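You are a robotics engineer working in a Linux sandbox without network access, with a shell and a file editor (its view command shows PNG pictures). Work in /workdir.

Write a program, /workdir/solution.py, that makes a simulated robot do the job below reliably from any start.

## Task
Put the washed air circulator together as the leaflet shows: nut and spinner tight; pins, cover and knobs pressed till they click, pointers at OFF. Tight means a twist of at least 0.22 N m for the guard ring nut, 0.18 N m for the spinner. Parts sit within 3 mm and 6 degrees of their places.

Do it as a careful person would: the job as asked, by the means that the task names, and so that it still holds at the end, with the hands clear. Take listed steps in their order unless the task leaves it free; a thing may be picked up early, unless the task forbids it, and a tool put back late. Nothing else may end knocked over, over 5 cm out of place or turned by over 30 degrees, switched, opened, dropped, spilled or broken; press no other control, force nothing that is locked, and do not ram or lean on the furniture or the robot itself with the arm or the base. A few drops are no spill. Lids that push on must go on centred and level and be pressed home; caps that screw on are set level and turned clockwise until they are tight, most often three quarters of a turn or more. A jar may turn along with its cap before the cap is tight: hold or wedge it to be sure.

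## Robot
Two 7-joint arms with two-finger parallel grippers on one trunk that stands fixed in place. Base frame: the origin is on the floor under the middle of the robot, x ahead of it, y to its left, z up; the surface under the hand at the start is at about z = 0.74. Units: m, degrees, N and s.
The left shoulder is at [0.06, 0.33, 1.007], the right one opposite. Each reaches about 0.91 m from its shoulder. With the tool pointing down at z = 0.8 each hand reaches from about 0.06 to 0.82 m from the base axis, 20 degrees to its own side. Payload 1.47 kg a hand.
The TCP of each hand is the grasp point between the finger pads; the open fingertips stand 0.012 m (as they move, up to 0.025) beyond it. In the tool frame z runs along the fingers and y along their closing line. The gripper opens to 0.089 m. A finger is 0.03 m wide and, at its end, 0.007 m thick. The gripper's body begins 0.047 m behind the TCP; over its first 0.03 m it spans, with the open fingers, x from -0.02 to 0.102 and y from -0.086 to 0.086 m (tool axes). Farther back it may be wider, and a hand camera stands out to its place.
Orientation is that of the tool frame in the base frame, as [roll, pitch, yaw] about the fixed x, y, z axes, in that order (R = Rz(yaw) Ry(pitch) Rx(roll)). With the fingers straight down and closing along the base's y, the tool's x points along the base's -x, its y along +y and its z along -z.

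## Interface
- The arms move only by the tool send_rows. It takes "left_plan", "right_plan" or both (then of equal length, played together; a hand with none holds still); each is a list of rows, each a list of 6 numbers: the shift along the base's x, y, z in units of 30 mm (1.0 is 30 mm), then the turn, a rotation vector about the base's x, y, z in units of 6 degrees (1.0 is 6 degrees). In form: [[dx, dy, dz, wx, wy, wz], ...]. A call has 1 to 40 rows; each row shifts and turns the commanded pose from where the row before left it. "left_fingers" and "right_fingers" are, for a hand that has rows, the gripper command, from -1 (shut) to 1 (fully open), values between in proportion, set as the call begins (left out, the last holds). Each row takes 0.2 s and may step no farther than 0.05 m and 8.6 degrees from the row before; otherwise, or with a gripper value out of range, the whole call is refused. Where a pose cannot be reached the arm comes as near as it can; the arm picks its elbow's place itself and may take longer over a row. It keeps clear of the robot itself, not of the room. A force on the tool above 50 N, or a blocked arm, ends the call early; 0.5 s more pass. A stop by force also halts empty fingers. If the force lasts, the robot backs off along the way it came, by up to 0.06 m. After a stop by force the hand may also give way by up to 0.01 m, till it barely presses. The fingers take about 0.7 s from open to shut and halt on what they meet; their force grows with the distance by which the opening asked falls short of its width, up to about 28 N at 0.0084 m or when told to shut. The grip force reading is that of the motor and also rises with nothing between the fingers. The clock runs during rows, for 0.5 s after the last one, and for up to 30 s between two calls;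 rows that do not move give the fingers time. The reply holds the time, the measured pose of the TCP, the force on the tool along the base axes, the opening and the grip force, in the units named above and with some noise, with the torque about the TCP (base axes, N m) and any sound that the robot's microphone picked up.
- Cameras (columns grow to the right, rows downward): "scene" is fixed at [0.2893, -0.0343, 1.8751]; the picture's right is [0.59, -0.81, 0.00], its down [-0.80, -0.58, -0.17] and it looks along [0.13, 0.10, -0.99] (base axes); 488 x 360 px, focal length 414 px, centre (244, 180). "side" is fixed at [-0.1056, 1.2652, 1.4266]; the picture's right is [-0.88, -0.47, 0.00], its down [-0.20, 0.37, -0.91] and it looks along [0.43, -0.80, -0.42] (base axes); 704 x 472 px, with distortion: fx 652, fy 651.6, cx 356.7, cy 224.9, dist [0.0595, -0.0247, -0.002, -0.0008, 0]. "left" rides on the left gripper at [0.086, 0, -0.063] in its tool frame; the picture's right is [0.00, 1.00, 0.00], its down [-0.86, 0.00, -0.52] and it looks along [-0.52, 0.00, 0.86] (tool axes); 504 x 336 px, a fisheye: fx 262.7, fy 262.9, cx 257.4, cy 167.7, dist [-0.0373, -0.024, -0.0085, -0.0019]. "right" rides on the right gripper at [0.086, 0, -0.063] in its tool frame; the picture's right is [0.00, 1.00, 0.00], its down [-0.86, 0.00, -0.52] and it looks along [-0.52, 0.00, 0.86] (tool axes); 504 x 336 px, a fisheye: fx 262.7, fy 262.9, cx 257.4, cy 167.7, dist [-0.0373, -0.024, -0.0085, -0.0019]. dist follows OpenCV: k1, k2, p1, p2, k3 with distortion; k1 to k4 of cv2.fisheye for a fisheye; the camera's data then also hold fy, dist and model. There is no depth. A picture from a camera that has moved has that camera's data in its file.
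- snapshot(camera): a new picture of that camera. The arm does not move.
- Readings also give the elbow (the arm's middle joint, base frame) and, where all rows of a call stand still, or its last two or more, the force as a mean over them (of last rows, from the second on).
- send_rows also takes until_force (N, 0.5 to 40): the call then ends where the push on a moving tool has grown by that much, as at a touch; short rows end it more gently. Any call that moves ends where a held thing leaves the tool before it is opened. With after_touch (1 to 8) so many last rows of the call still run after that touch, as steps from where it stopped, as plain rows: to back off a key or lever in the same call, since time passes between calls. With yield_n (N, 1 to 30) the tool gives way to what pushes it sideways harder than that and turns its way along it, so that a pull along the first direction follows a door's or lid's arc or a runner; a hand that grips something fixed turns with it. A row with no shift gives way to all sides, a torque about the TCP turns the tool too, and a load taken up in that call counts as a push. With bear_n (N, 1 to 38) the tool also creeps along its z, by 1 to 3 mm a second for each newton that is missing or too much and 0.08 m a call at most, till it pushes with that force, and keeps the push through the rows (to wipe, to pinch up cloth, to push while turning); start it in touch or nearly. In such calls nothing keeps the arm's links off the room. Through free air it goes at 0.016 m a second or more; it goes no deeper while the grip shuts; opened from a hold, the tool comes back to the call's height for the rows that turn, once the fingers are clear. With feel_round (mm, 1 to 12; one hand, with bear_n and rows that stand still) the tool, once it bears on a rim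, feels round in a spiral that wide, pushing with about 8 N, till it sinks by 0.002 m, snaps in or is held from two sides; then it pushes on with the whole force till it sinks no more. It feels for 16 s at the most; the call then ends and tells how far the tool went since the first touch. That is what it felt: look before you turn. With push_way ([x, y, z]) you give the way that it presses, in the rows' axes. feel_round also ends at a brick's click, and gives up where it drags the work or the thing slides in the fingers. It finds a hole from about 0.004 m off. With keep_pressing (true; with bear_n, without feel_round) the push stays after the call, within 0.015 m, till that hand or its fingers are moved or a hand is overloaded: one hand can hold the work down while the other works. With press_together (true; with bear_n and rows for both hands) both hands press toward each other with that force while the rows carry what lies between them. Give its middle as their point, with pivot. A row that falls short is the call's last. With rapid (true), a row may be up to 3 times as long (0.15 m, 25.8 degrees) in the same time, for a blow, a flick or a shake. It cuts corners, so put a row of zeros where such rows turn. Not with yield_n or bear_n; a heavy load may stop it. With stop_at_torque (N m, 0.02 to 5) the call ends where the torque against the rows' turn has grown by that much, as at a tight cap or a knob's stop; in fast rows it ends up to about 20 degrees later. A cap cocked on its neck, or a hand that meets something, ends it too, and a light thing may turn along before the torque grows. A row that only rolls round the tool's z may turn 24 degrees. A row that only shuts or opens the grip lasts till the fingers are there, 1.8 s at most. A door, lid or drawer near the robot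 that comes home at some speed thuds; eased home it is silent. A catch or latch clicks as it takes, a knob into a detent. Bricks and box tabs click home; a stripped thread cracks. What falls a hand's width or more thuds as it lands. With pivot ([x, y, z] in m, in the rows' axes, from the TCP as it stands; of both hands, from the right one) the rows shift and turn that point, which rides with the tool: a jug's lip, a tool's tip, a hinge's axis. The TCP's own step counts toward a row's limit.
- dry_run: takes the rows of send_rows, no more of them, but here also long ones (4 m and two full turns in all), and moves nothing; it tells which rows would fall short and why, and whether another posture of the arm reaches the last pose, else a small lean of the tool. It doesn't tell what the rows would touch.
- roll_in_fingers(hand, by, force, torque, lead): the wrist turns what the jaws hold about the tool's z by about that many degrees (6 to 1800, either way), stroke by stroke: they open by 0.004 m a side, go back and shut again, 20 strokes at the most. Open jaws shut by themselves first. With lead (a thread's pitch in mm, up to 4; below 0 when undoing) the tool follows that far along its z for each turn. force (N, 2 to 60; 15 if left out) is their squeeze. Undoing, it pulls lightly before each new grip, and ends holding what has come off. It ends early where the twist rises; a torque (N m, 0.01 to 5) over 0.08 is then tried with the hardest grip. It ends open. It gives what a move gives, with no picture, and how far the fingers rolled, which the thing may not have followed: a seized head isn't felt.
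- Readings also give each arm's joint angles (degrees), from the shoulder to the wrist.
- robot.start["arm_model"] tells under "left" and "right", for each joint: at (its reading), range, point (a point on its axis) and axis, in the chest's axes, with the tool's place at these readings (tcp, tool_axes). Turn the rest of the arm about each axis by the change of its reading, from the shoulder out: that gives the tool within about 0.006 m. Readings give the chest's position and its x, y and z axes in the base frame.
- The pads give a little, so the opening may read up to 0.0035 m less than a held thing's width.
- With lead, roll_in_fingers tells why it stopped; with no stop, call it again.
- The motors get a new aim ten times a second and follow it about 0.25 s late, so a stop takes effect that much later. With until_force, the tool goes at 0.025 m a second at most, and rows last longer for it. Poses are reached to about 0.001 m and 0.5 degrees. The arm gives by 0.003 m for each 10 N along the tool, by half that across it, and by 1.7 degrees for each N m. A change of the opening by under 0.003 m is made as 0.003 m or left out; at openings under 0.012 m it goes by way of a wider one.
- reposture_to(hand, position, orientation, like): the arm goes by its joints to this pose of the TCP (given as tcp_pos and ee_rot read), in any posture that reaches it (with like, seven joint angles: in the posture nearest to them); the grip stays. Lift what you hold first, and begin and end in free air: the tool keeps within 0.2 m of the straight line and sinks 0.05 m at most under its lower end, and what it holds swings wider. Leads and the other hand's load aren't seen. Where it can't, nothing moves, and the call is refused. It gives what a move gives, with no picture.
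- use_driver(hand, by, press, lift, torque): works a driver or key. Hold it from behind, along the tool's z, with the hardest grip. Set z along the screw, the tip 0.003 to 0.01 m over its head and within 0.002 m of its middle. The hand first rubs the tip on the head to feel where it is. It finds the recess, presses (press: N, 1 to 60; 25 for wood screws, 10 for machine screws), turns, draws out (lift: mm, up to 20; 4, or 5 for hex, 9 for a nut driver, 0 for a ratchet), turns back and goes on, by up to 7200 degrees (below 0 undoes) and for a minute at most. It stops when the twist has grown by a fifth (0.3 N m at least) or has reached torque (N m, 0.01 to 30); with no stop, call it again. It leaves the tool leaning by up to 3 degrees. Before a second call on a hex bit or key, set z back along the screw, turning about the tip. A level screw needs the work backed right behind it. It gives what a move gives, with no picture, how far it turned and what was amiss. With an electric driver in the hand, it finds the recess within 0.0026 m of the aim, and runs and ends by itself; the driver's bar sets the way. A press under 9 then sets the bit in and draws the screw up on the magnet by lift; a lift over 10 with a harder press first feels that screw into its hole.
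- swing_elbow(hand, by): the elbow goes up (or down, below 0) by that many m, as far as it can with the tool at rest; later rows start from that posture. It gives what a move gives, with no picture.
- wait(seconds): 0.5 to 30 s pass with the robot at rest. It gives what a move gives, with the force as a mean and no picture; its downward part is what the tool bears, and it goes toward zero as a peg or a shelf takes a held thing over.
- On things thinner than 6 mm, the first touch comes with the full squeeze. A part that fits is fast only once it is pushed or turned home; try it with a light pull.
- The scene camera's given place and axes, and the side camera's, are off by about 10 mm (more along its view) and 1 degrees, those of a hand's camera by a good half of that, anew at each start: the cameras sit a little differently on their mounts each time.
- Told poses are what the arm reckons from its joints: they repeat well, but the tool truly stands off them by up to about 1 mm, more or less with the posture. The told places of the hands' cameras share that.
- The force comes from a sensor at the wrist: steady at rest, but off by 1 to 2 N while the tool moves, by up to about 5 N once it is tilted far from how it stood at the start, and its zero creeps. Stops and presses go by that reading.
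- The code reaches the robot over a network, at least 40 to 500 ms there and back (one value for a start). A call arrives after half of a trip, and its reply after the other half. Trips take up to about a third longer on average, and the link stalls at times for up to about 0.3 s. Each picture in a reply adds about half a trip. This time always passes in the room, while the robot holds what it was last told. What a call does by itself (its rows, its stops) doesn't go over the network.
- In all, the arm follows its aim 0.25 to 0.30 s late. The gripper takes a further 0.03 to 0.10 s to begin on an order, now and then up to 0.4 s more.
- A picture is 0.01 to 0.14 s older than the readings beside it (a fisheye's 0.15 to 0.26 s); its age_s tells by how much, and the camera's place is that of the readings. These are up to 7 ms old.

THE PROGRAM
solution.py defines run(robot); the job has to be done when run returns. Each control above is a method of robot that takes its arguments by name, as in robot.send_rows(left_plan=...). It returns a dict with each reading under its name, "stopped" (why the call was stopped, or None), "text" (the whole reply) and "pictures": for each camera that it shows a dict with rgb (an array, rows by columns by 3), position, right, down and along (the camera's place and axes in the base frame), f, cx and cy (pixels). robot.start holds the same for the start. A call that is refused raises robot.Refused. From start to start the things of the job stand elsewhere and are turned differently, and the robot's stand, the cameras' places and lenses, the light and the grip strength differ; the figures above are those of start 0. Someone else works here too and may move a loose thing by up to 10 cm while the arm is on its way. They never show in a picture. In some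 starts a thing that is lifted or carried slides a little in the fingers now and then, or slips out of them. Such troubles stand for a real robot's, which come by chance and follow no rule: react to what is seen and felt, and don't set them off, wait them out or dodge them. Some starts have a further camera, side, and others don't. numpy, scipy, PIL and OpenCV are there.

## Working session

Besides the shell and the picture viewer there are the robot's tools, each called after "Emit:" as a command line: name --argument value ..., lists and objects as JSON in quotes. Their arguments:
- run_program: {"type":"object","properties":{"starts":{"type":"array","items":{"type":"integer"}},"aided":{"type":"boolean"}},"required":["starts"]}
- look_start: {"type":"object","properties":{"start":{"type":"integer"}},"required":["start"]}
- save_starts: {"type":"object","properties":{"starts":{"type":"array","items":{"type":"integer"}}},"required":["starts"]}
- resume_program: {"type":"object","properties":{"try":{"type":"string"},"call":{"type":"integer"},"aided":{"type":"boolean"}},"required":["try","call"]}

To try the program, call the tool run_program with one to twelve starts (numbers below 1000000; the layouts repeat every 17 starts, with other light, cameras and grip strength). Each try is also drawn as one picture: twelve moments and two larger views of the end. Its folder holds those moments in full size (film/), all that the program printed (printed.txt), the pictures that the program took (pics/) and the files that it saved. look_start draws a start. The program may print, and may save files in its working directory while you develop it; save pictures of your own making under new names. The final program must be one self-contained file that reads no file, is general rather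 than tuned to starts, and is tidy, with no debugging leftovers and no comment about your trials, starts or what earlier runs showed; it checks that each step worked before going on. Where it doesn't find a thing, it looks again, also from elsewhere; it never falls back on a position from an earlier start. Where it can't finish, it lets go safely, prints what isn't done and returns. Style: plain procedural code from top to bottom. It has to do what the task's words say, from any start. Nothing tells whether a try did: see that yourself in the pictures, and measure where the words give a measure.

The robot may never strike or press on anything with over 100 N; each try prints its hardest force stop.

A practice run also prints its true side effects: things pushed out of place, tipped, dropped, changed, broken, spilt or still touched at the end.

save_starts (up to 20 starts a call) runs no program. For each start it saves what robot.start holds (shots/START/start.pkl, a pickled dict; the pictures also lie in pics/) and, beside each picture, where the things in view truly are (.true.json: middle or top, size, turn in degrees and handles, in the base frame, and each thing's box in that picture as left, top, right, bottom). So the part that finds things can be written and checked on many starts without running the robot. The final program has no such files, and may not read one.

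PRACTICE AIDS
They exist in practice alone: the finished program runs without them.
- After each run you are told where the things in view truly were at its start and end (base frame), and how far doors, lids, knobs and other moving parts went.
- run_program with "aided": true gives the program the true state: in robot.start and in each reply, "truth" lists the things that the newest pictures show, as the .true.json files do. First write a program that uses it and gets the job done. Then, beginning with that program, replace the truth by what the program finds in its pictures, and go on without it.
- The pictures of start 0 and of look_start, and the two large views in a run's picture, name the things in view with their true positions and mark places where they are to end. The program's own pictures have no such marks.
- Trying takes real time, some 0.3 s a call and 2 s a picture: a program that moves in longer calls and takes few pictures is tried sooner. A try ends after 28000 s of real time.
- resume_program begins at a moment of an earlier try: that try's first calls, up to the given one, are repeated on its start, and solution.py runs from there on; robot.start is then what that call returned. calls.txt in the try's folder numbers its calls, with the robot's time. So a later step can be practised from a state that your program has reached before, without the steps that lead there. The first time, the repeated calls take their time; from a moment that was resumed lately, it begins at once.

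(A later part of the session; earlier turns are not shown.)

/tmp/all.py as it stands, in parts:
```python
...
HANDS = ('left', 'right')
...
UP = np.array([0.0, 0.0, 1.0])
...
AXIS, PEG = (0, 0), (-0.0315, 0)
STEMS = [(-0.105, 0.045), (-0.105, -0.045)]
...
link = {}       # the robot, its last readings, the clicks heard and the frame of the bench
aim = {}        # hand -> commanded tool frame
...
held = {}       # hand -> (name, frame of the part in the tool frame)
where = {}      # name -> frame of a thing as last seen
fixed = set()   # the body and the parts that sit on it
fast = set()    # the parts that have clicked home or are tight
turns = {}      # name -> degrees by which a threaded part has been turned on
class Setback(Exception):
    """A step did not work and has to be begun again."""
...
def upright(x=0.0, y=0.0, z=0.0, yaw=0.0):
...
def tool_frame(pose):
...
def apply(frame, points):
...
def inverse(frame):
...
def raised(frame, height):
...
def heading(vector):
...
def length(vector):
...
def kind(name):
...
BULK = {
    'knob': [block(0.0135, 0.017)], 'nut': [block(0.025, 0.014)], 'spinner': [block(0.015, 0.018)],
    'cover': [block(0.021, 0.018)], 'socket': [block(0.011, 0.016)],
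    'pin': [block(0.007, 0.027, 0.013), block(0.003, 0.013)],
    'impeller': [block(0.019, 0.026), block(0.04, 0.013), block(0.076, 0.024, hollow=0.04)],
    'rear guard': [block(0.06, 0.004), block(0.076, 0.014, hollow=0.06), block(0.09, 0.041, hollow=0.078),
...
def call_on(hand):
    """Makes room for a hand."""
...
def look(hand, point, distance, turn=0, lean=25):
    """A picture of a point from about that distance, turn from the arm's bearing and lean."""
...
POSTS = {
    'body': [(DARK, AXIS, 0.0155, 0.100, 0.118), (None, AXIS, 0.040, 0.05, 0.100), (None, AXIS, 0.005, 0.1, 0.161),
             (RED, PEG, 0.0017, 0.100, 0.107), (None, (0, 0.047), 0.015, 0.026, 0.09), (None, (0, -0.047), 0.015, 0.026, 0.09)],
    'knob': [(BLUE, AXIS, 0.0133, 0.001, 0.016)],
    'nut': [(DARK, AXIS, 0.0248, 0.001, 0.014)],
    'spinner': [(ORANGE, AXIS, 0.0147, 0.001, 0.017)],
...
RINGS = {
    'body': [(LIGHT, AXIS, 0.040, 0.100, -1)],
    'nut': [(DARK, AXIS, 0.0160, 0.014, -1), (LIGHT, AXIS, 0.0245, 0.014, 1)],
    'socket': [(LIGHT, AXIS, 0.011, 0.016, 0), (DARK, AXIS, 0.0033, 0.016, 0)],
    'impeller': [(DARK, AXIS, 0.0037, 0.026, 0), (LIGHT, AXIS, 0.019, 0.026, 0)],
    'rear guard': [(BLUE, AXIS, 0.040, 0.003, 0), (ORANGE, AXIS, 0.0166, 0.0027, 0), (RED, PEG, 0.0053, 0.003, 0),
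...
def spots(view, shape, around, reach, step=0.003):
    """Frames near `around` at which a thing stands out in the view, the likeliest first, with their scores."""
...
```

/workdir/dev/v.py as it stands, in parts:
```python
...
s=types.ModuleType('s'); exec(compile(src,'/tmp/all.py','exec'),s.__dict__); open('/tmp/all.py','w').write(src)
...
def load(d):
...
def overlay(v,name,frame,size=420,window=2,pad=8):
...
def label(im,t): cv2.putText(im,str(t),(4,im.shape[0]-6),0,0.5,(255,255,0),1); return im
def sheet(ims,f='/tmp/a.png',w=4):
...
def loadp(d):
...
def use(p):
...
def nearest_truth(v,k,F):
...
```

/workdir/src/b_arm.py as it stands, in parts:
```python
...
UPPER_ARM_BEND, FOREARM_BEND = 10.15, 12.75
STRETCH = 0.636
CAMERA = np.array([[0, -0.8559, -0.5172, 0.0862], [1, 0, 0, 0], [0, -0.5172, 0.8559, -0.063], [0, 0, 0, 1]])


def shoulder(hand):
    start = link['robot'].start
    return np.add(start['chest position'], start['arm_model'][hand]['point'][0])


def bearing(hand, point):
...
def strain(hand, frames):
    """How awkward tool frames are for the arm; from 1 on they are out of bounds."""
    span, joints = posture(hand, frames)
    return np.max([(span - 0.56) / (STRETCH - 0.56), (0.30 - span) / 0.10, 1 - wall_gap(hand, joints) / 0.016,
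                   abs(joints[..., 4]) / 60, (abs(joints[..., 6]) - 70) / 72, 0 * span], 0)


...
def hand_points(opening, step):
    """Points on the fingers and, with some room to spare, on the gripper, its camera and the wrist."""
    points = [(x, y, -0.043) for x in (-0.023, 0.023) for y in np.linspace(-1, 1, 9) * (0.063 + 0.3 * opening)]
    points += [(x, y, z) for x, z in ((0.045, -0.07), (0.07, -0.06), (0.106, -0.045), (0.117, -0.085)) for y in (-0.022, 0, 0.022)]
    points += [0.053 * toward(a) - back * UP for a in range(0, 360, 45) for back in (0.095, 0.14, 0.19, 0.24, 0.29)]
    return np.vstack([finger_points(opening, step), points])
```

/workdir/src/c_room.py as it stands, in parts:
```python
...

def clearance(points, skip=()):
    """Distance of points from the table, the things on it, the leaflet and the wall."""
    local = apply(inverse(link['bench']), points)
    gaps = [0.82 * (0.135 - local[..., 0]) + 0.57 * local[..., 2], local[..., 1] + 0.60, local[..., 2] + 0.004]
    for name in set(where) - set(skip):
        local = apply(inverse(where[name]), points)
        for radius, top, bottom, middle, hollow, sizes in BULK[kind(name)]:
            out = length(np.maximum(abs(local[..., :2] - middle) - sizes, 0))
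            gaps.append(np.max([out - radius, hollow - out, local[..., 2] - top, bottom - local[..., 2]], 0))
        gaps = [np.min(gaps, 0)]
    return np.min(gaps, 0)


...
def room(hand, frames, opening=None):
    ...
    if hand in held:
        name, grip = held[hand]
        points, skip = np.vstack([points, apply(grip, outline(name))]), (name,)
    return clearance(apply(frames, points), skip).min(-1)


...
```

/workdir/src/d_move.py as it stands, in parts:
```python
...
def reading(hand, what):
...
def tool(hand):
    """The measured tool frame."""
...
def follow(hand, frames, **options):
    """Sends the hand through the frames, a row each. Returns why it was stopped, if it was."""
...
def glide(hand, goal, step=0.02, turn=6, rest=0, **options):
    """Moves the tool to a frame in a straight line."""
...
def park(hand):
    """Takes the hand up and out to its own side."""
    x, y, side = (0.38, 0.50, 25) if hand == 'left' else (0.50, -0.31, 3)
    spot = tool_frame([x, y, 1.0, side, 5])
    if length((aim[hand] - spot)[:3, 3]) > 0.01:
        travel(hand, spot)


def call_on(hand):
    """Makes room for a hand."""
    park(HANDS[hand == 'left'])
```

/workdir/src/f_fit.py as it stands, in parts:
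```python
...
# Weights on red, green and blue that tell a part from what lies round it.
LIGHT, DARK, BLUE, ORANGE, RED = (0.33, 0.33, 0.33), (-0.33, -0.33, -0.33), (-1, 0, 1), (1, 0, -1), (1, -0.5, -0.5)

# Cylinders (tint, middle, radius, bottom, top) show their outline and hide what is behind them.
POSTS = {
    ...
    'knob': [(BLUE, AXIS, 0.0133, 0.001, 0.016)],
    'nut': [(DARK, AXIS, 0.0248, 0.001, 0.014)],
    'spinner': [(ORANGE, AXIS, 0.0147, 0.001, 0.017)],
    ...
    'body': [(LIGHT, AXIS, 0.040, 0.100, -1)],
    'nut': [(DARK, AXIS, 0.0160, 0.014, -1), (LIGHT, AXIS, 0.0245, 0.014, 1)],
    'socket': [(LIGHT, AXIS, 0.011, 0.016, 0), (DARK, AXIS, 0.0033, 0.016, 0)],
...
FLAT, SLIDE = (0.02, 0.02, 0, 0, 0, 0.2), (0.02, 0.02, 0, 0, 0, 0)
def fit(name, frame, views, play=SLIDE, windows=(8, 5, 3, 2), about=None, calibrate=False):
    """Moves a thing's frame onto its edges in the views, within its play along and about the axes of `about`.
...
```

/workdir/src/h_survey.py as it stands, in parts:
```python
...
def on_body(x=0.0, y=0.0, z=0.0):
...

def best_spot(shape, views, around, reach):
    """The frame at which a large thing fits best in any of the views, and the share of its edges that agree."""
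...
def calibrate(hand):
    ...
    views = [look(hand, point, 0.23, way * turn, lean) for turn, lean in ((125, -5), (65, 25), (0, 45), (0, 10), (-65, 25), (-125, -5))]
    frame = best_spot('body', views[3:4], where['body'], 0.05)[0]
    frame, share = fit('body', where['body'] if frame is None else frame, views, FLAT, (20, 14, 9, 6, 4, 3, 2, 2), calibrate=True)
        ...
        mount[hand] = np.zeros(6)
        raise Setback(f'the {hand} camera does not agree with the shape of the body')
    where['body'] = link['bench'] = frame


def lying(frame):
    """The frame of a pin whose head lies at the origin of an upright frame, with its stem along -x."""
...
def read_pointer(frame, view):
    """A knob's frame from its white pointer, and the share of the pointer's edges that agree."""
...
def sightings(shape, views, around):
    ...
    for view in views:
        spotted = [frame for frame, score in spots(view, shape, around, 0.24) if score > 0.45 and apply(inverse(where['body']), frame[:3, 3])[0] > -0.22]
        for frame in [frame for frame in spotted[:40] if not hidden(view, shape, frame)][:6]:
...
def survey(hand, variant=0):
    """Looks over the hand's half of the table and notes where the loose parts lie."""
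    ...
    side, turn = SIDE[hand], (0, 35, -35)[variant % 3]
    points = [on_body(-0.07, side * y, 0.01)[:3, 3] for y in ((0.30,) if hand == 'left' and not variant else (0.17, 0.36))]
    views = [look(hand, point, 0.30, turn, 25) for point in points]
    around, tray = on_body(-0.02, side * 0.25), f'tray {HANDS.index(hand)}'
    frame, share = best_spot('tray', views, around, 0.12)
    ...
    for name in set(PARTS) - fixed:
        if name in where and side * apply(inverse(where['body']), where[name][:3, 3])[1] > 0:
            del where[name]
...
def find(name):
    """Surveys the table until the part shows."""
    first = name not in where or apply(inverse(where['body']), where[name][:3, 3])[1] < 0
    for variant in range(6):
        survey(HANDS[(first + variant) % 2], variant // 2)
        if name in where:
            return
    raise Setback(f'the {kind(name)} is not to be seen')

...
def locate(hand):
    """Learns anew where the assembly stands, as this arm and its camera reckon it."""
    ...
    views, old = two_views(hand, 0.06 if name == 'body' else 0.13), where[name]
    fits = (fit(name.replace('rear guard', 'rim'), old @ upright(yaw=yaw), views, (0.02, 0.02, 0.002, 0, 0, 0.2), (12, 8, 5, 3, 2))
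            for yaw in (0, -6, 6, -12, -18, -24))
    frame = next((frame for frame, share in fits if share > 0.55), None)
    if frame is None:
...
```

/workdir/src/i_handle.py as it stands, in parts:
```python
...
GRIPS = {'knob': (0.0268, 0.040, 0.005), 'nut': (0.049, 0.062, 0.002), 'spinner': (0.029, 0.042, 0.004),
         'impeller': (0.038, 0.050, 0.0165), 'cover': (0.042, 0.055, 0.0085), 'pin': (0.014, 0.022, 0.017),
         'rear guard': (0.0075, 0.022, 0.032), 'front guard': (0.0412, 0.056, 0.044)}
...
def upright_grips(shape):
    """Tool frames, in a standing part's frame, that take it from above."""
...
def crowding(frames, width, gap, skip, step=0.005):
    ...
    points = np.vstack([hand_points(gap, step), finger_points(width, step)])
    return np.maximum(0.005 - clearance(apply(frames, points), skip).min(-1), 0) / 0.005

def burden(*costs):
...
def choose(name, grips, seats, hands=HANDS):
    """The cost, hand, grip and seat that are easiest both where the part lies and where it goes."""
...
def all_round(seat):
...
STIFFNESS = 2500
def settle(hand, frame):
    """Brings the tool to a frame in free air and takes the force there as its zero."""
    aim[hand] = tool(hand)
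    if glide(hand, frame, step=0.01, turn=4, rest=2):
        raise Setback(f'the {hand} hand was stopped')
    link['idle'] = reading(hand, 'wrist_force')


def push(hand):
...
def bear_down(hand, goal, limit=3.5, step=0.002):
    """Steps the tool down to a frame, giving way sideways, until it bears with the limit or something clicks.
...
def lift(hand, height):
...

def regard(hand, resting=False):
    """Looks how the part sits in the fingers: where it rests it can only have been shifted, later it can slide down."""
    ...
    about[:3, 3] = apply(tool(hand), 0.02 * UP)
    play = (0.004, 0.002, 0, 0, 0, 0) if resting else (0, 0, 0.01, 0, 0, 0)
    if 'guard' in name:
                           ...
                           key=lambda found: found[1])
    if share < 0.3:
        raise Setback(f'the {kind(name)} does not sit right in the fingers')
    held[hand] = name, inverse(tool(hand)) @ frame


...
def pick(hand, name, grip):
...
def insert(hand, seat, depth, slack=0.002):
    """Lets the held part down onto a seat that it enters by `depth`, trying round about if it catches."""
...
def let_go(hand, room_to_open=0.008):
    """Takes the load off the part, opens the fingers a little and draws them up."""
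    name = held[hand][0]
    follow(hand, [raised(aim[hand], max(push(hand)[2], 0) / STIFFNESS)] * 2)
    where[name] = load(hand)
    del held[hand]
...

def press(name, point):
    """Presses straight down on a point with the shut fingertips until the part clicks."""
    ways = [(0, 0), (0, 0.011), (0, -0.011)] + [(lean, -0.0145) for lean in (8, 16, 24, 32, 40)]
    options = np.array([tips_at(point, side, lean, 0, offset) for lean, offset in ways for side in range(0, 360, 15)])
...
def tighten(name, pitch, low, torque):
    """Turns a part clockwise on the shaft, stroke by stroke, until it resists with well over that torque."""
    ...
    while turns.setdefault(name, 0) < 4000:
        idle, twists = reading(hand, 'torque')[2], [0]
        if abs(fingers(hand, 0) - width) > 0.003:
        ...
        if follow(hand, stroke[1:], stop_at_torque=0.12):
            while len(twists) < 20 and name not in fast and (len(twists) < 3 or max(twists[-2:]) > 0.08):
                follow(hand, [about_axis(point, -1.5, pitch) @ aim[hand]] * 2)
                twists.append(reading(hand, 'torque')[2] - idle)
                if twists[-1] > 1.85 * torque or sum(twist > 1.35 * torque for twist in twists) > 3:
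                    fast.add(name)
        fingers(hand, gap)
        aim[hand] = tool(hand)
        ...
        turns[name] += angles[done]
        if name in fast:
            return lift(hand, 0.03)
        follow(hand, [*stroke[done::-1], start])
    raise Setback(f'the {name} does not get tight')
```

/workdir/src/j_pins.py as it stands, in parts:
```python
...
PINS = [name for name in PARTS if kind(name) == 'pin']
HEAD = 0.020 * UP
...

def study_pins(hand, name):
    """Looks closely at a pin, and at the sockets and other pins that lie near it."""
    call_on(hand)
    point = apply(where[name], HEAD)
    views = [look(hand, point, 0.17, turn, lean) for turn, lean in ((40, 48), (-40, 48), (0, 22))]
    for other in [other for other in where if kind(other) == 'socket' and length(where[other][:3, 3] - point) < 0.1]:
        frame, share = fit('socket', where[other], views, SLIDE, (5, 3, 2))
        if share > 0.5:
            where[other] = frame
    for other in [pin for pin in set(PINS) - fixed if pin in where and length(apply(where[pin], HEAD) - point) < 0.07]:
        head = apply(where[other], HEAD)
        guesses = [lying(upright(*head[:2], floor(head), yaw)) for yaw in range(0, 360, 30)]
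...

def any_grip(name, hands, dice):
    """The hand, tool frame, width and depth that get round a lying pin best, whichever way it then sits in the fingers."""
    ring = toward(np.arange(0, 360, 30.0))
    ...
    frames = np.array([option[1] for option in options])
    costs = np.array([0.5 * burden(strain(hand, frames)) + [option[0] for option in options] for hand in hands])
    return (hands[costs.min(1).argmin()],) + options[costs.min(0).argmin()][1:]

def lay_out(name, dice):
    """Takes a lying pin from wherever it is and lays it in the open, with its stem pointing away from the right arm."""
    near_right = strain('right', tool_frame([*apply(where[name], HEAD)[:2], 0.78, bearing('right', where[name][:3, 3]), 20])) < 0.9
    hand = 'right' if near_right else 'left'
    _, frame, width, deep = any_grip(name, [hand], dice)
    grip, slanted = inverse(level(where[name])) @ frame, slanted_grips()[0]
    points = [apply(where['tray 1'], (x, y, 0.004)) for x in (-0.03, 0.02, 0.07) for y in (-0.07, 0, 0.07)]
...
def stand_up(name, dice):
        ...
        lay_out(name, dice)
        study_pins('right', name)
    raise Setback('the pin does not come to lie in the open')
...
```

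View /tmp/a.png

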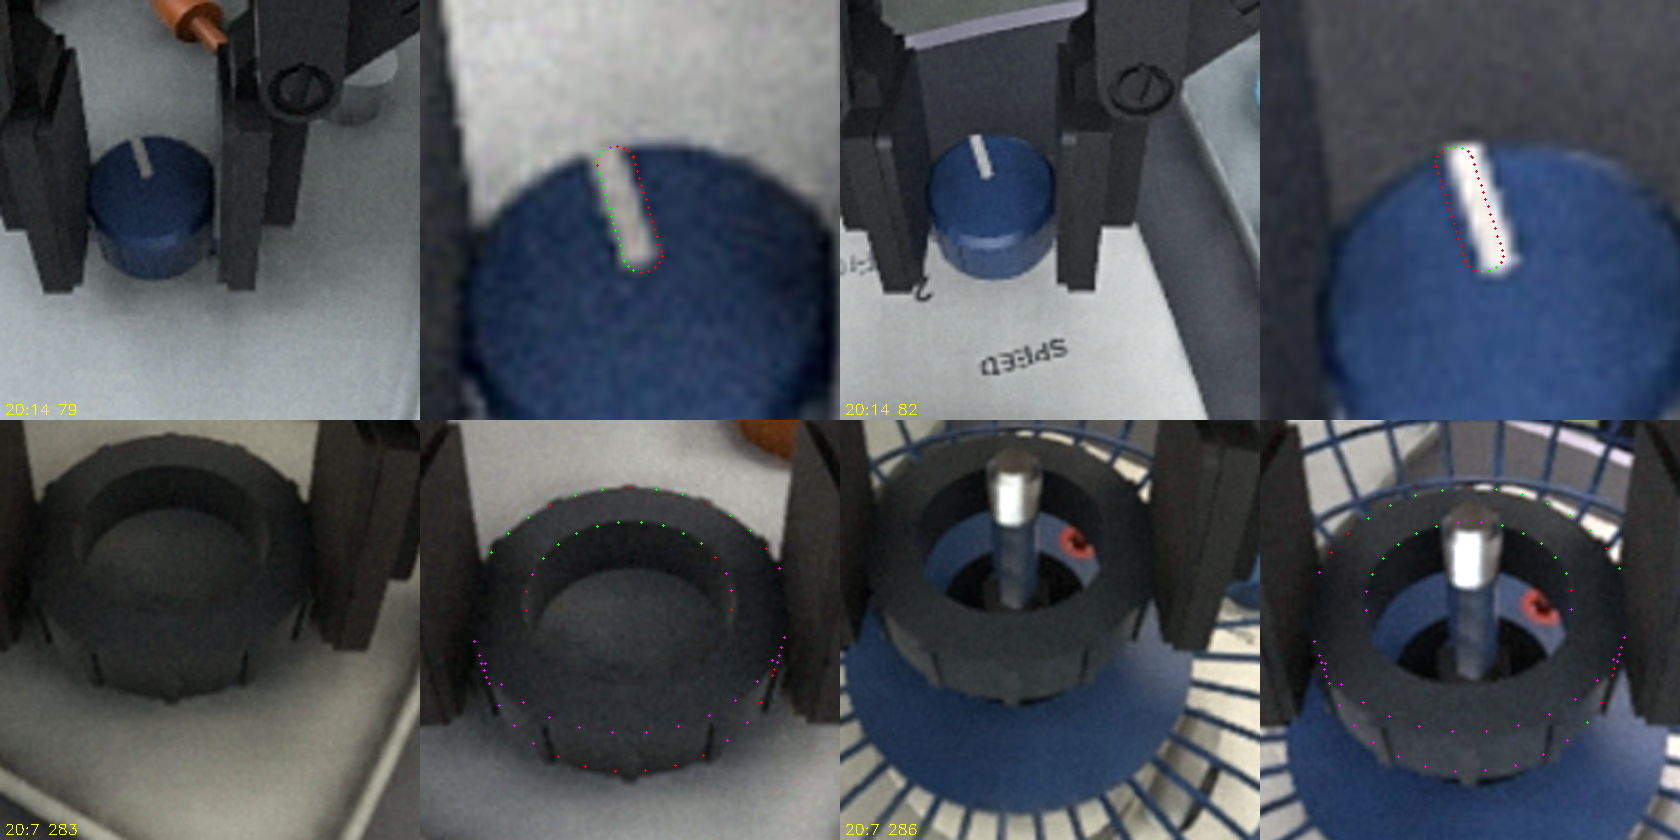

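```bash
cd /workdir && cp -r src src_old20 && python - <<'E'
import re
def sub(f,a,b,n=1):
    t=open('src/'+f).read(); assert t.count(a)>=1,(f,a); open('src/'+f,'w').write(t.replace(a,b) if n==0 else t.replace(a,b,n))
# arms
sub('b_arm.py',"STRETCH = 0.636\n","STRETCH = 0.636\nPARKED = {'left': (0.38, 0.50, 1.0, 25, 5), 'right': (0.50, -0.31, 1.0, 3, 5)}\n")
sub('b_arm.py',"def shoulder(hand):","def other(hand):\n    return HANDS[hand == 'left']\n\n\ndef shoulder(hand):")
sub('b_arm.py',"""                   abs(joints[..., 4]) / 60, (abs(joints[..., 6]) - 70) / 72, 0 * span], 0)""",
"""                   abs(joints[..., 4]) / 60, (abs(joints[..., 6]) - 70) / 72,
                   (0.26 - length(frames[..., :2, 3] - PARKED[other(hand)][:2])) / 0.02, 0 * span], 0)""")
sub('b_arm.py',"""    points = [(x, y, -0.043) for x in (-0.023, 0.023) for y in np.linspace(-1, 1, 9) * (0.063 + 0.3 * opening)]
""","""    across = np.linspace(-1, 1, 9) * (0.063 + 0.3 * opening)
    points = [(x, y, -0.043) for x in (-0.023, 0.023) for y in across]
    points += [(x, y, z) for x in (-0.023, 0.023) for y in across[[0, 2, 6, 8]] for z in (-0.06, -0.078)]
""")
# room
sub('c_room.py','''def clearance(points, skip=()):
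    """Distance of points from the table, the things on it, the leaflet and the wall."""''','''def clearance(points, skip=(), from_above=False):
    """Distance of points from the table, the things on it, the leaflet and the wall.

    From above, the room under the assembly's overhang does not count as free.
    """''')
sub('c_room.py',"""            gaps.append(np.max([out - radius, hollow - out, local[..., 2] - top, bottom - local[..., 2]], 0))""",
"""            under = bottom - local[..., 2] - (from_above and name in fixed)
            gaps.append(np.max([out - radius, hollow - out, local[..., 2] - top, under], 0))""")
sub('c_room.py',"return clearance(apply(frames, points), skip).min(-1)","return clearance(apply(frames, points), skip, True).min(-1)")
# moving
sub('d_move.py','''    x, y, side = (0.38, 0.50, 25) if hand == 'left' else (0.50, -0.31, 3)
    spot = tool_frame([x, y, 1.0, side, 5])
''','''    spot = tool_frame(PARKED[hand])
''')
sub('d_move.py',"park(HANDS[hand == 'left'])","park(other(hand))")
sub('j_pins.py',"for other in [other for other in where if kind(other) == 'socket' and length(where[other][:3, 3] - point) < 0.1]:\n        frame, share = fit('socket', where[other], views, SLIDE, (5, 3, 2))\n        if share > 0.5:\n            where[other] = frame",
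"for socket in [thing for thing in where if kind(thing) == 'socket' and length(where[thing][:3, 3] - point) < 0.1]:\n        frame, share = fit('socket', where[socket], views, SLIDE, (5, 3, 2))\n        if share > 0.5:\n            where[socket] = frame")
sub('j_pins.py',"for other in [pin for pin in set(PINS) - fixed if","for near in [pin for pin in set(PINS) - fixed if")
sub('j_pins.py',"head = apply(where[other], HEAD)","head = apply(where[near], HEAD)")
sub('j_pins.py',"            where[other] = frame\n        elif other == name:","            where[near] = frame\n        elif near == name:")
sub('j_pins.py',"""    near_right = strain('right', tool_frame([*apply(where[name], HEAD)[:2], 0.78, bearing('right', where[name][:3, 3]), 20])) < 0.9
    hand = 'right' if near_right else 'left'
    _, frame, width, deep = any_grip(name, [hand], dice)
""","""    hand = 'right'
    frame, width, deep = any_grip(hand, name, dice)
""")
sub('j_pins.py','''def any_grip(name, hands, dice):
    """The hand, tool frame, width and depth''','''def any_grip(hand, name, dice):
    """The tool frame, width and depth''')
sub('j_pins.py',"""    costs = np.array([0.5 * burden(strain(hand, frames)) + [option[0] for option in options] for hand in hands])
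    return (hands[costs.min(1).argmin()],) + options[costs.min(0).argmin()][1:]""","""    return options[np.argmin(0.5 * burden(strain(hand, frames)) + [option[0] for option in options])][1:]""")
# shapes
sub('f_fit.py',"(1, 0, -1), (1, -0.5, -0.5)\n","(1, 0, -1), (1, -0.5, -0.5)\nBLACK = (0.4, 0, -1.1)\n")
sub('f_fit.py',"'nut': [(DARK, AXIS, 0.0248, 0.001, 0.014)]","'nut': [(BLACK, AXIS, 0.0246, 0.001, 0.014)]")
# handling
sub('i_handle.py',"clearance(apply(frames, points), skip).min(-1), 0) / 0.005","clearance(apply(frames, points), skip, True).min(-1), 0) / 0.005")
sub('i_handle.py',"""    aim[hand] = tool(hand)
    if glide(hand, frame, step=0.01, turn=4, rest=2):
        raise Setback(f'the {hand} hand was stopped')
    link['idle'] = reading(hand, 'wrist_force')
""","""    aim[hand], link['idle'] = tool(hand), reading(hand, 'wrist_force')
    if glide(hand, frame, step=0.01, turn=4, rest=2, until_force=6) or length(push(hand)) > 4:
        raise Setback(f'the {hand} hand met something')
    link['idle'] = reading(hand, 'wrist_force')
""")
sub('i_handle.py',"else (0, 0, 0.01, 0, 0, 0)","else (0, 0.0015, 0.01, 0, 0, 0)")
sub('i_handle.py',"""    if share < 0.3:
        raise Setback(f'the {kind(name)} does not sit right in the fingers')
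    held[hand] = name, inverse(tool(hand)) @ frame
""","""    if not holds(hand):
        raise Setback(f'the {kind(name)} has left the fingers')
    if share > 0.25:
        held[hand] = name, inverse(tool(hand)) @ frame
""")
sub('i_handle.py','def regard(hand, resting=False):','''def holds(hand):
    return hand in held and reading(hand, 'opening') > 0.35 * GRIPS[kind(held[hand][0])][0]


def regard(hand, resting=False):''')
sub('i_handle.py',"    follow(hand, [raised(aim[hand], max(push(hand)[2], 0) / STIFFNESS)] * 2)\n","    follow(hand, [upright(*(tool(hand) - aim[hand])[:3, 3]) @ aim[hand]] * 2)\n")
E
cat dev/t9.py; cat dev/t19.py
```

```text
from v import *
from lay import L
def setup(S):
    s.link['robot']=types.SimpleNamespace(start=pickle.load(open(f'/workdir/shots/{S}/start.pkl','rb'))); s.note(s.link['robot'].start); s.where.clear(); s.fixed.clear()
    T=[t for ts in L[S].values() for t in ts]; cnt={}
    for k,F,t in truth_frames(T):
        if k=='tray': n='tray %d'%(t['name']=='guard tray')
        elif k in('knob','pin'): cnt[k]=cnt.get(k,0)+1; n=f'{k} {cnt[k]}'
        else: n=k
        s.where[n]=F
    s.link['bench']=s.where['body']
    for i,a in enumerate(s.SOCKETS): s.where[f'socket {i}']=s.where['tray 1']@s.upright(*a,0.004)
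def pp(F): return '(%.3f %.3f %.3f s%.0f l%.0f)'%tuple(s.tool_pose(F))
if __name__=='__main__':
  for S in map(int,sys.argv[1:]):
    setup(S); print('layout',S)
    for n,seats in (('knob 1',s.upright(*s.STEMS[0],0.028)[None]),('knob 2',s.upright(*s.STEMS[1],0.028)[None]),('rear guard',s.upright(z=0.1)[None]),('nut',s.all_round(s.upright(z=.11))),('impeller',s.all_round(s.upright(z=.124))),('spinner',s.all_round(s.upright(z=.157))),('front guard',s.upright(z=.136)[None]),('cover',s.all_round(s.upright(z=.184)))):
        t=time.time(); k=s.kind(n); r=s.choose(n,s.upright_grips(k),s.where['body']@seats,s.GRIPS[k][1])
        if len(r)<2: print('  ',n,'NONE'); continue
        c,h,g,seat=r; A,B=s.where[n]@g,seat@g
        print('  ',n.ljust(12),'%.2f'%c,h.ljust(5),pp(A),pp(B),'strain %.2f %.2f'%(s.strain(h,A),s.strain(h,B)),'crowd',s.crowding(np.array([A,B]),s.GRIPS[k][1],[n]),'%.1fs'%(time.time()-t)); s.where[n]=seat
from t9 import *
for S in map(int,sys.argv[1:]):
    setup(S); print('layout',S); B=s.where['body']
    for n,z in (('rear guard',.1),('nut',.103),('impeller',.124),('spinner',.15),('front guard',.136)): s.where[n]=B@s.upright(z=z)
    for i in (1,2): s.where[f'knob {i}']=B@s.upright(*s.STEMS[i-1],0.026)
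    P={n:s.where.pop(n) for n in s.PINS}
    for so in range(3):
      for l in range(3):
        s.where['pin 1']=s.raised(s.where[f'socket {so}'],0.003); t=time.time()
        c,h,g,seat=s.choose('pin 1',s.upright_grips('pin'),s.all_round(s.where['front guard']@s.upright(*s.LUGS[l],0.001)))
        if not h: print('  NONE'); continue
        A,Bq=s.where['pin 1']@g,seat@g
        if so!=1: print('  socket',so,'lug',l,'%.2f'%c,h.ljust(5),pp(A),pp(Bq),'strain %.2f %.2f'%(s.strain(h,A),s.strain(h,Bq)),'crowd',s.crowding(np.array([A,Bq]),0.014,0.022,['pin 1']),'%.1fs'%(time.time()-t))
    seats=np.vstack([s.all_round(s.raised(f,0.010)) for f in s.sockets()])
    for x in (-0.03,0.02,0.07):
      for y in (-0.07,0,0.07):
        p=s.apply(s.where['tray 1'],(x,y,0.004)); s.where['pin 1']=s.lying(s.upright(*p,s.bearing('right',p)+180))
        c,h,g,seat=s.choose('pin 1',s.slanted_grips(),seats,['right'])
        A,Bq=s.where['pin 1']@g,seat@g
        if y==0: print('  stage',x,y,'%.2f'%c,pp(A),pp(Bq),'strain %.2f %.2f'%(s.strain(h,A),s.strain(h,Bq)),'crowd',s.crowding(np.array([A,Bq]),0.014,0.022,['pin 1']))
```

```bash
cd /workdir/dev && python - <<'E'
from v import *
import glob
for d in sorted(glob.glob('../runs/0[12][0-9]_start*')):
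    if not os.path.exists(d+'/snaps.pks'): continue
    P=loadp(d)
    if P and P[max(P)].get('turns'): print(d,P[max(P)]['turns'])
E
cat > t21.py <<'E'
from v import *
for r in ('19:0','19:1','19:3','19:14','20:0','20:1','20:7'):
    P=loadp(r)
    for c,p in P.items():
        if any(n=='nut' for n,_ in p['held'].values()):
            v=use(p); h=v['hand']; F=s.load(h); G=nearest_truth(v,'nut',F)
            about=F@s.upright(yaw=s.heading((s.inverse(F)@s.tool(h))[:3,1])-90); about[:3,3]=s.apply(s.tool(h),0.02*s.UP)
            out=[s.fit('nut',s.raised(F,-sl),[v],(0,0.0015,0.01,0,0,0),(7,4,3,2),about) for sl in (0,0.004,0.008)]
            print(r,c,' | '.join('%.2f %s'%(q,(f-G)[:3,3]*1000) for f,q in out))
E
python t21.py
```

```text
../runs/020_start0 {'nut': np.float64(2169.391304347826), 'spinner': np.float64(2157.913043478261)}
../runs/020_start1 {'nut': np.float64(2169.391304347826), 'spinner': np.float64(2169.391304347826)}
../runs/021_start1 {'nut': 2169.391304347826, 'spinner': 2169.391304347826}
19:14 173 0.49 [-0.89  0.34  2.86] | 0.49 [-0.89  0.35  2.87] | 0.49 [-0.89  0.33  2.86]
19:14 176 0.49 [-1.38 -0.35  1.87] | 0.53 [-1.37 -0.34  1.9 ] | 0.53 [-1.36 -0.33  1.93]
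20:0 271 0.69 [-0.19 -0.65  1.15] | 0.65 [-0.17 -0.63  1.15] | 0.26 [ 0.82  0.36 -8.12]
20:0 274 0.55 [-0.36  0.57  0.41] | 0.55 [-0.36  0.56  0.41] | 0.21 [-0.57  0.51 -8.33]
20:0 280 0.54 [-0.56  0.88  0.57] | 0.54 [-0.56  0.87  0.57] | 0.19 [-1.83  0.55 -7.37]
20:1 276 0.38 [-1.22 -0.28  0.54] | 0.38 [-1.22 -0.28  0.53] | 0.26 [-1.22 -0.25 -6.15]
20:1 279 0.38 [-1.01 -0.22  0.11] | 0.39 [-1.01 -0.21  0.11] | 0.29 [ -1.04  -0.17 -11.6 ]
20:7 283 0.27 [-0.15  0.34  0.33] | 0.27 [-0.15  0.33  0.32] | 0.18 [-0.67  1.27 -8.75]
20:7 286 0.27 [-1.03  0.02  0.57] | 0.27 [-1.04  0.02  0.56] | 0.21 [-0.19 -1.51 -8.81]
```

```bash
cd /workdir/dev && cat > t22.py <<'E'
from v import *
ims=[]
for r in ('19:14','20:0','20:1','20:7','20:3'):
    P=loadp(r); cs=[c for c,p in P.items() if any(n=='nut' for n,_ in p['held'].values())]
    ks=sorted(P); cs=([ks[ks.index(cs[0])-1]]+cs[:2]) if cs else ks[-1:]
    for c in cs:
        v=use(P[c]); h=v['hand']; F=s.load(h) if s.held else s.where['nut']
        F,q=s.fit('nut',F,[v],(0.004,0.004,0.004,0,0,0),(4,3,2)); G=nearest_truth(v,'nut',F)
        ims.append(label(overlay(v,'nut',F,size=330,pad=10),'%s %d %.2f %s'%(r,c,q,np.round((F-G)[:3,3]*1000,1))))
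sheet(ims[:12],w=4)
E
python t22.py
```

```text
(no output)
```

View /tmp/a.png

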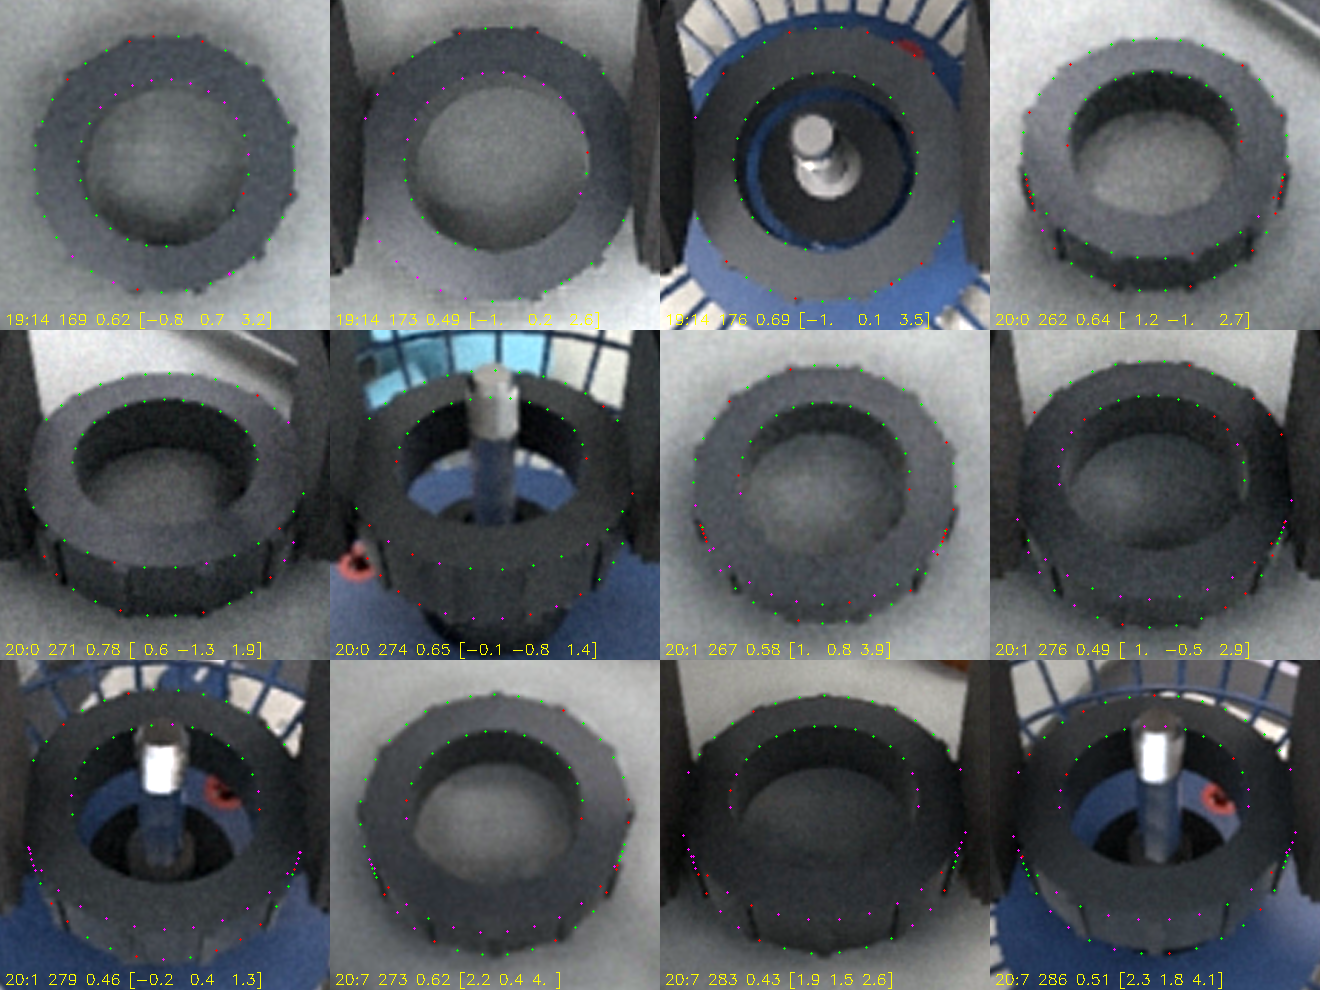

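```bash
cd /workdir/dev && cat > t23.py <<'E'
from v import *
D=[]
for r in ('19:14','20:0','20:1','20:7'):
    P=loadp(r); cs=[c for c,p in P.items() if any(n=='nut' for n,_ in p['held'].values())]
    ks=sorted(P); cs=([ks[ks.index(cs[0])-1]]+cs[:2])
    for c in cs: D.append(P[c])
def score(ro,ri,bot,rt):
    s.POSTS['nut']=[(s.BLACK,s.AXIS,ro,bot,0.014)]; s.RINGS['nut']=[(s.DARK,s.AXIS,ri,0.014,-1),(s.LIGHT,s.AXIS,rt,0.014,1)]
    Q=[];E=[]
    for p in D:
        v=use(p); F=s.load(v['hand']) if s.held else s.where['nut']; G=nearest_truth(v,'nut',F)
        F,q=s.fit('nut',G,[v],s.SLIDE,(4,3,2)); Q.append(q); E.append((F-G)[:2,3]*1000)
    return np.array(Q),np.array(E)
for ro in (0.0246,0.025,0.0253,0.0256):
  for ri in (0.016,0.0165):
    for bot in (0.001,0):
      Q,E=score(ro,ri,bot,ro); print(ro,ri,bot,'%.2f min %.2f'%(Q.mean(),Q.min()),'rms %.2f'%np.sqrt((E**2).mean()))
E
python t23.py
```

```text
0.0246 0.016 0.001 0.40 min 0.21 rms 0.81
0.0246 0.016 0 0.42 min 0.16 rms 0.75
0.0246 0.0165 0.001 0.38 min 0.22 rms 0.72
0.0246 0.0165 0 0.41 min 0.22 rms 0.72
0.025 0.016 0.001 0.51 min 0.29 rms 0.69
0.025 0.016 0 0.52 min 0.14 rms 0.65
0.025 0.0165 0.001 0.54 min 0.32 rms 0.64
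0.025 0.0165 0 0.55 min 0.31 rms 0.66
0.0253 0.016 0.001 0.52 min 0.29 rms 0.66
0.0253 0.016 0 0.54 min 0.31 rms 0.69
0.0253 0.0165 0.001 0.54 min 0.35 rms 0.64
0.0253 0.0165 0 0.54 min 0.34 rms 0.69
0.0256 0.016 0.001 0.47 min 0.34 rms 0.71
0.0256 0.016 0 0.48 min 0.32 rms 0.74
0.0256 0.0165 0.001 0.52 min 0.39 rms 0.68
0.0256 0.0165 0 0.51 min 0.36 rms 0.70
```

```bash
cd /workdir && cat > dev/ed.py <<'E'
def sub(f,a,b,n=1):
    t=open('/workdir/src/'+f).read(); assert t.count(a)>=1,(f,a); open('/workdir/src/'+f,'w').write(t.replace(a,b) if n==0 else t.replace(a,b,n))
E
cd dev && python - <<'E'
from ed import sub
sub('f_fit.py',"'nut': [(BLACK, AXIS, 0.0246, 0.001, 0.014)]","'nut': [(BLACK, AXIS, 0.0252, 0.0005, 0.014)]")
sub('f_fit.py',"'nut': [(DARK, AXIS, 0.0160, 0.014, -1), (LIGHT, AXIS, 0.0245, 0.014, 1)]","'nut': [(DARK, AXIS, 0.0164, 0.014, -1), (LIGHT, AXIS, 0.025, 0.014, 1)]")
sub('h_survey.py',"""        raise Setback(f'the {hand} camera does not agree with the shape of the body')
    where['body'] = link['bench'] = frame
""","""        raise Setback(f'the {hand} camera does not agree with the shape of the body')
    where['body'] = frame
    if length((frame - link['bench'])[:3, 3]) < 0.03:
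        link['bench'] = frame
""")
sub('h_survey.py',"where['body'], 0.05)[0]","where['body'], 0.12)[0]")
sub('h_survey.py',"def best_spot(","def on_bench(x=0.0, y=0.0, z=0.0):\n    return link['bench'] @ upright(x, y, z)\n\n\ndef half(frame):\n    \"\"\"The hand on whose half of the table a frame lies.\"\"\"\n    return HANDS[int(apply(inverse(link['bench']), frame[:3, 3])[1] < 0)]\n\n\ndef best_spot(")
sub('h_survey.py',"apply(inverse(where['body']), frame[:3, 3])[0] > -0.22]","apply(inverse(link['bench']), frame[:3, 3])[0] > -0.22]")
sub('h_survey.py',"points = [on_body(-0.07, side * y","points = [on_bench(-0.07, side * y")
sub('h_survey.py',"around, tray = on_body(-0.02","around, tray = on_bench(-0.02")
sub('h_survey.py',"if name in where and side * apply(inverse(where['body']), where[name][:3, 3])[1] > 0:","if name in where and half(where[name]) == hand:")
sub('h_survey.py',"""    first = name not in where or apply(inverse(where['body']), where[name][:3, 3])[1] < 0
    for variant in range(6):
        survey(HANDS[(first + variant) % 2], variant // 2)
        if name in where:
            return
""","""    hand = half(where[name]) if name in where else 'right'
    for variant in range(6):
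        survey(hand, variant // 2)
        if name in where:
            return
        hand = other(hand)
""")
sub('h_survey.py',"""    fits = (fit(name.replace('rear guard', 'rim'), old @ upright(yaw=yaw), views, (0.02, 0.02, 0.002, 0, 0, 0.2), (12, 8, 5, 3, 2))
            for yaw in (0, -6, 6, -12, -18, -24))
""","""    places = [old] + [frame for frame, _ in spots(views[0], name, old, 0.11, 0.005)[:2]]
    fits = (fit(name.replace('rear guard', 'rim'), place @ upright(yaw=yaw), views, (0.02, 0.02, 0.002, 0, 0, 0.2), (12, 8, 5, 3, 2))
            for place in places for yaw in (0, -6, 6, -12, 12, -18, -24))
""")
sub('j_pins.py',"""def study_pins(hand, name):
    \"\"\"Looks closely at a pin, and at the sockets and other pins that lie near it.\"\"\"
    call_on(hand)
""","""def pin_hand(name):
    return 'left' if where[name][1, 3] > 0.15 else 'right'


def study_pins(name):
    \"\"\"Looks closely at a pin, and at the sockets and other pins that lie near it.\"\"\"
    hand = pin_hand(name)
    call_on(hand)
""")
sub('j_pins.py',"    hand = 'right'\n    frame, width","    hand = pin_hand(name)\n    frame, width")
sub('j_pins.py',"study_pins('right', name)","study_pins(name)")
sub('i_handle.py',"def press(name, point):\n    \"\"\"Presses straight down on a point with the shut fingertips until the part clicks.\"\"\"\n",
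"def press(name):\n    \"\"\"Presses straight down on a part with the shut fingertips until it clicks.\"\"\"\n    point = apply(where[name], BULK[kind(name)][0][1] * UP)\n")
sub('i_handle.py',"""                if twists[-1] > 1.85 * torque or sum(twist > 1.35 * torque for twist in twists) > 3:
                    fast.add(name)
""","""                tight = twists[-1] > 1.85 * torque or sum(twist > 1.35 * torque for twist in twists) > 3
""")
sub('i_handle.py',"idle, twists = reading(hand, 'torque')[2], [0]","idle, twists, tight = reading(hand, 'torque')[2], [0], False")
sub('i_handle.py',"len(twists) < 20 and name not in fast and","len(twists) < 20 and not tight and")
sub('i_handle.py',"""        if name in fast:
            return lift(hand, 0.03)
        follow(hand, [*stroke[done::-1], start])
""","""        if tight and turns[name] < 1500:
            raise Setback(f'the {name} binds before it is down')
        if tight:
            fast.add(name)
            return lift(hand, 0.03)
        follow(hand, [*stroke[done::-1], start])
""")
E
cat > ../src/k_job.py <<'E'
# ---------------------------------------------------------------- the steps of the leaflet

def install(name, seats, depth, slack=0.002, force=0):
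    """Takes a part from where it was last seen to one of its seats, given in the body's frame, and pushes it in with a force."""
    _, hand, grip, seat = choose(name, upright_grips(kind(name)), where['body'] @ seats)
    if not hand:
        raise Setback(f'there is no way to take the {kind(name)}')
    seat = inverse(where['body']) @ seat
    locate(hand)
    pick(hand, name, grip)
    seat, clicks = where['body'] @ seat, link['clicks']
    insert(hand, seat, depth, slack)
    if force:
        bear_down(hand, raised(tool(hand), -0.012), force)
        seat = raised(seat, (load(hand) - seat)[2, 3])
    if link['clicks'] > clicks:
        fast.add(name)
    fixed.add(name)
    let_go(hand)
    where[name] = seat
    return hand


def fit_knob(name):
    seat = upright(*STEMS[int(name[-1]) - 1], 0.028)
    if name not in fixed:
        find(name)
        install(name, seat[None], 0.010)
    for _ in range(3):
        hand = half(where[name]) if name in fast else min(HANDS, key=lambda hand: -length(aim[hand][:3, 3] - PARKED[hand][:3]))
        call_on(hand)
        frame, share = read_pointer(where[name], look(hand, apply(where[name], 0.017 * UP), 0.16, 0, 40))
        if share < 0.4:
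            forget(name)
            raise Setback('the knob is not on its stem')
        if abs(heading((inverse(where['body']) @ frame)[:3, 0])) < 4:
            return press(name)
        where[name] = frame
        install(name, seat[None], 0.010)
    raise Setback('the knob does not point at OFF')


def fit_rear_guard(name):
    find(name)
    install(name, upright(z=0.100)[None], 0.018)


def fit_nut(name):
    if name not in fixed:
        find(name)
        install(name, all_round(upright(z=0.110)), 0.008)
    tighten(name, 0.0013, 0.109, 0.22)
    where[name] = on_body(z=0.103)


def fit_impeller(name):
    find(name)
    install(name, all_round(upright(z=0.124)), 0.037)


def fit_spinner(name):
    if name not in fixed:
        find(name)
        install(name, all_round(upright(z=0.157)), 0.004, 0.0015)
    tighten(name, 0.0012, 0.155, 0.18)
    where[name] = on_body(z=0.150)
E
grep -n "locate\|fit rim\|fit rear guard\|fit front guard\|fit pointer" ../runs/020_start0/log.txt | cut -c1-150 | tail -42
```

```text
66: 113.0 #63    > locate left
79: 141.7 #75     fit pointer moved [0.4 0.2 0. ] share 1.00 err [0.2 0.1 0.2] true [0.346, 0.0, 0.752] yaw -90.0/-90 tilt 0/0
90: 153.5 #84      fit pointer moved [-0.3  1.1  0. ] share 0.90 err [-0.1  1.2 -0.8] true [0.346, 0.0, 0.753] yaw -90.0/-89 tilt 0/0
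96: 161.2 #87      fit pointer moved [-0.   0.  -0.7] share 1.00 err [ 0.1  1.1 -1. ] true [0.364, 0.185, 0.799] yaw -91.0/-90 tilt 0/0
97: 161.2 #87      fit pointer moved [ 0.  -0.   3.3] share 1.00 err [ 0.1  1.1 -1. ] true [0.364, 0.185, 0.799] yaw -91.0/-90 tilt 0/0
98: 161.2 #87      fit pointer moved [ 0.  -0.   1.1] share 0.15 err [ 0.1  1.1 -7.2] true [0.364, 0.185, 0.799] yaw -91.0/-90 tilt 0/0
118: 186.8 #105   fit pointer moved [ 0.1 -0.6  0. ] share 1.00 err [-0.  -0.5  0.3] true [0.365, 0.185, 0.776] yaw -91.0/-92 tilt 0/0
151: 229.3 #131    > locate left
164: 260.1 #143     fit pointer moved [-0.  -0.4  0. ] share 1.00 err [-0.1 -0.1  0.2] true [0.312, -0.109, 0.752] yaw -136.0/-136 tilt 0/0
176: 273.3 #153      fit pointer moved [ 0.4 -0.4  0. ] share 0.97 err [ 0.3 -0.5 -0.8] true [0.312, -0.109, 0.753] yaw -136.0/-135 tilt 0/0
182: 280.2 #156      fit pointer moved [-0.  -0.   0.6] share 0.97 err [ 0.3  0.6 -0. ] true [0.364, 0.095, 0.799] yaw -90.0/-90 tilt 0/1
183: 280.2 #156      fit pointer moved [-0.  -0.   4.6] share 0.97 err [ 0.2  0.5 -0.1] true [0.364, 0.095, 0.799] yaw -90.0/-90 tilt 0/1
184: 280.2 #156      fit pointer moved [-0. -0.  4.] share 0.18 err [ 0.2  0.5 -4.7] true [0.364, 0.095, 0.799] yaw -90.0/-90 tilt 0/1
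203: 305.4 #173   fit pointer moved [ 0.8 -0.4  0. ] share 1.00 err [ 0.5 -0.2  0.2] true [0.365, 0.095, 0.776] yaw -90.0/-91 tilt 0/0
232: 339.1 #194    > locate left
243: 359.0 #205     fit rear guard moved [0.2 0.1 0. ] share 0.87 err [ 0.  -0.3  0.5] true [0.477, 0.487, 0.764] yaw -90.0/-91 tilt 0/0
254: 370.8 #214      fit rear guard moved [-0.2 -0.3 -0.5] share 0.86 err [-0.1  0.4 -0. ] true [0.477, 0.486, 0.764] yaw -90.0/-90 tilt 0/0
260: 380.8 #217      fit rear guard moved [-0.1  0.1  0.5] share 0.73 err [ 0.5  0.6 -0.5] true [0.473, 0.139, 0.89] yaw -90.0/-90 tilt 1/1
261: 380.8 #217      fit rear guard moved [-0.2  0.3  4.1] share 0.72 err [ 0.5  0.4 -0.9] true [0.473, 0.139, 0.89] yaw -90.0/-90 tilt 1/1
262: 380.8 #217      fit rear guard moved [-0.2  0.2  8.1] share 0.73 err [ 0.4  0.3 -0.9] true [0.473, 0.139, 0.89] yaw -90.0/-90 tilt 1/1
288: 420.0 #242   fit rear guard moved [ 0.2 -0.4  0. ] share 0.86 err [ 0.1 -0.3  0.5] true [0.474, 0.14, 0.86] yaw -90.0/-90 tilt 0/0
303: 436.1 #251    > locate left
309: 454.8 #258     fit rim moved [-0.2 -0.1 -0.3] share 0.83 err [-0.1 -0.4  0.2] true [0.474, 0.14, 0.86] yaw -90.0/-90 tilt 0/0
357: 505.2 #290    > locate left
364: 520.3 #298     fit rim moved [ 0.3  0.5 -0.1] share 0.84 err [0.2 0.1 0.4] true [0.474, 0.14, 0.86] yaw -90.0/-90 tilt 0/0
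428: 681.3 #355    > locate right
435: 696.6 #363     fit rim moved [-1.1 -1.   0.1] share 0.86 err [ 0.1 -0.2  0.6] true [0.473, 0.139, 0.86] yaw -93.0/-93 tilt 0/0
503: 773.1 #415    > locate left
510: 791.3 #423     fit rim moved [-0.4  0.2 -0.1] share 0.83 err [-0.3  0.   0.4] true [0.473, 0.139, 0.86] yaw -93.0/-93 tilt 0/0
549: 835.2 #450    > locate left
556: 850.0 #458     fit rim moved [-0.  -0.1 -0.3] share 0.83 err [-0.3 -0.1  0.2] true [0.473, 0.139, 0.86] yaw -93.0/-93 tilt 0/0
618:1006.8 #514    > locate right
623:1020.8 #520     fit rim moved [-0.7 -1.   0.1] share 0.85 err [ 0.  -0.1  0.6] true [0.472, 0.138, 0.86] yaw -93.0/-93 tilt 0/0
628:1028.4 #524     fit front guard moved [-0.2  0.1  0. ] share 0.85 err [ 0.4 -0.1  0. ] true [0.483, -0.203, 0.771] yaw -90.0/-90 tilt 0/0
639:1040.8 #533      fit front guard moved [ 0.2 -0.2  0.4] share 0.79 err [ 0.7 -0.2  0.4] true [0.483, -0.203, 0.771] yaw -90.0/-90 tilt 0/0
645:1050.3 #536      fit front guard moved [ 0.   0.5 -0.5] share 0.79 err [ 0.9 -0.2 -0.5] true [0.458, 0.14, 0.921] yaw -94.0/-94 tilt 0/0
646:1050.3 #536      fit front guard moved [0.  0.5 3.6] share 0.78 err [ 0.9 -0.2 -0.5] true [0.458, 0.14, 0.921] yaw -94.0/-94 tilt 0/0
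647:1050.3 #536      fit front guard moved [ 0.8 -1.   0.8] share 0.37 err [ 2.  -1.3 -7.2] true [0.458, 0.14, 0.921] yaw -94.0/-96 tilt 0/1
667:1081.9 #555   fit front guard moved [-0.2  0.2  0. ] share 0.90 err [ 0.6 -0.1 -0. ] true [0.458, 0.139, 0.903] yaw -93.0/-93 tilt 0/0
```

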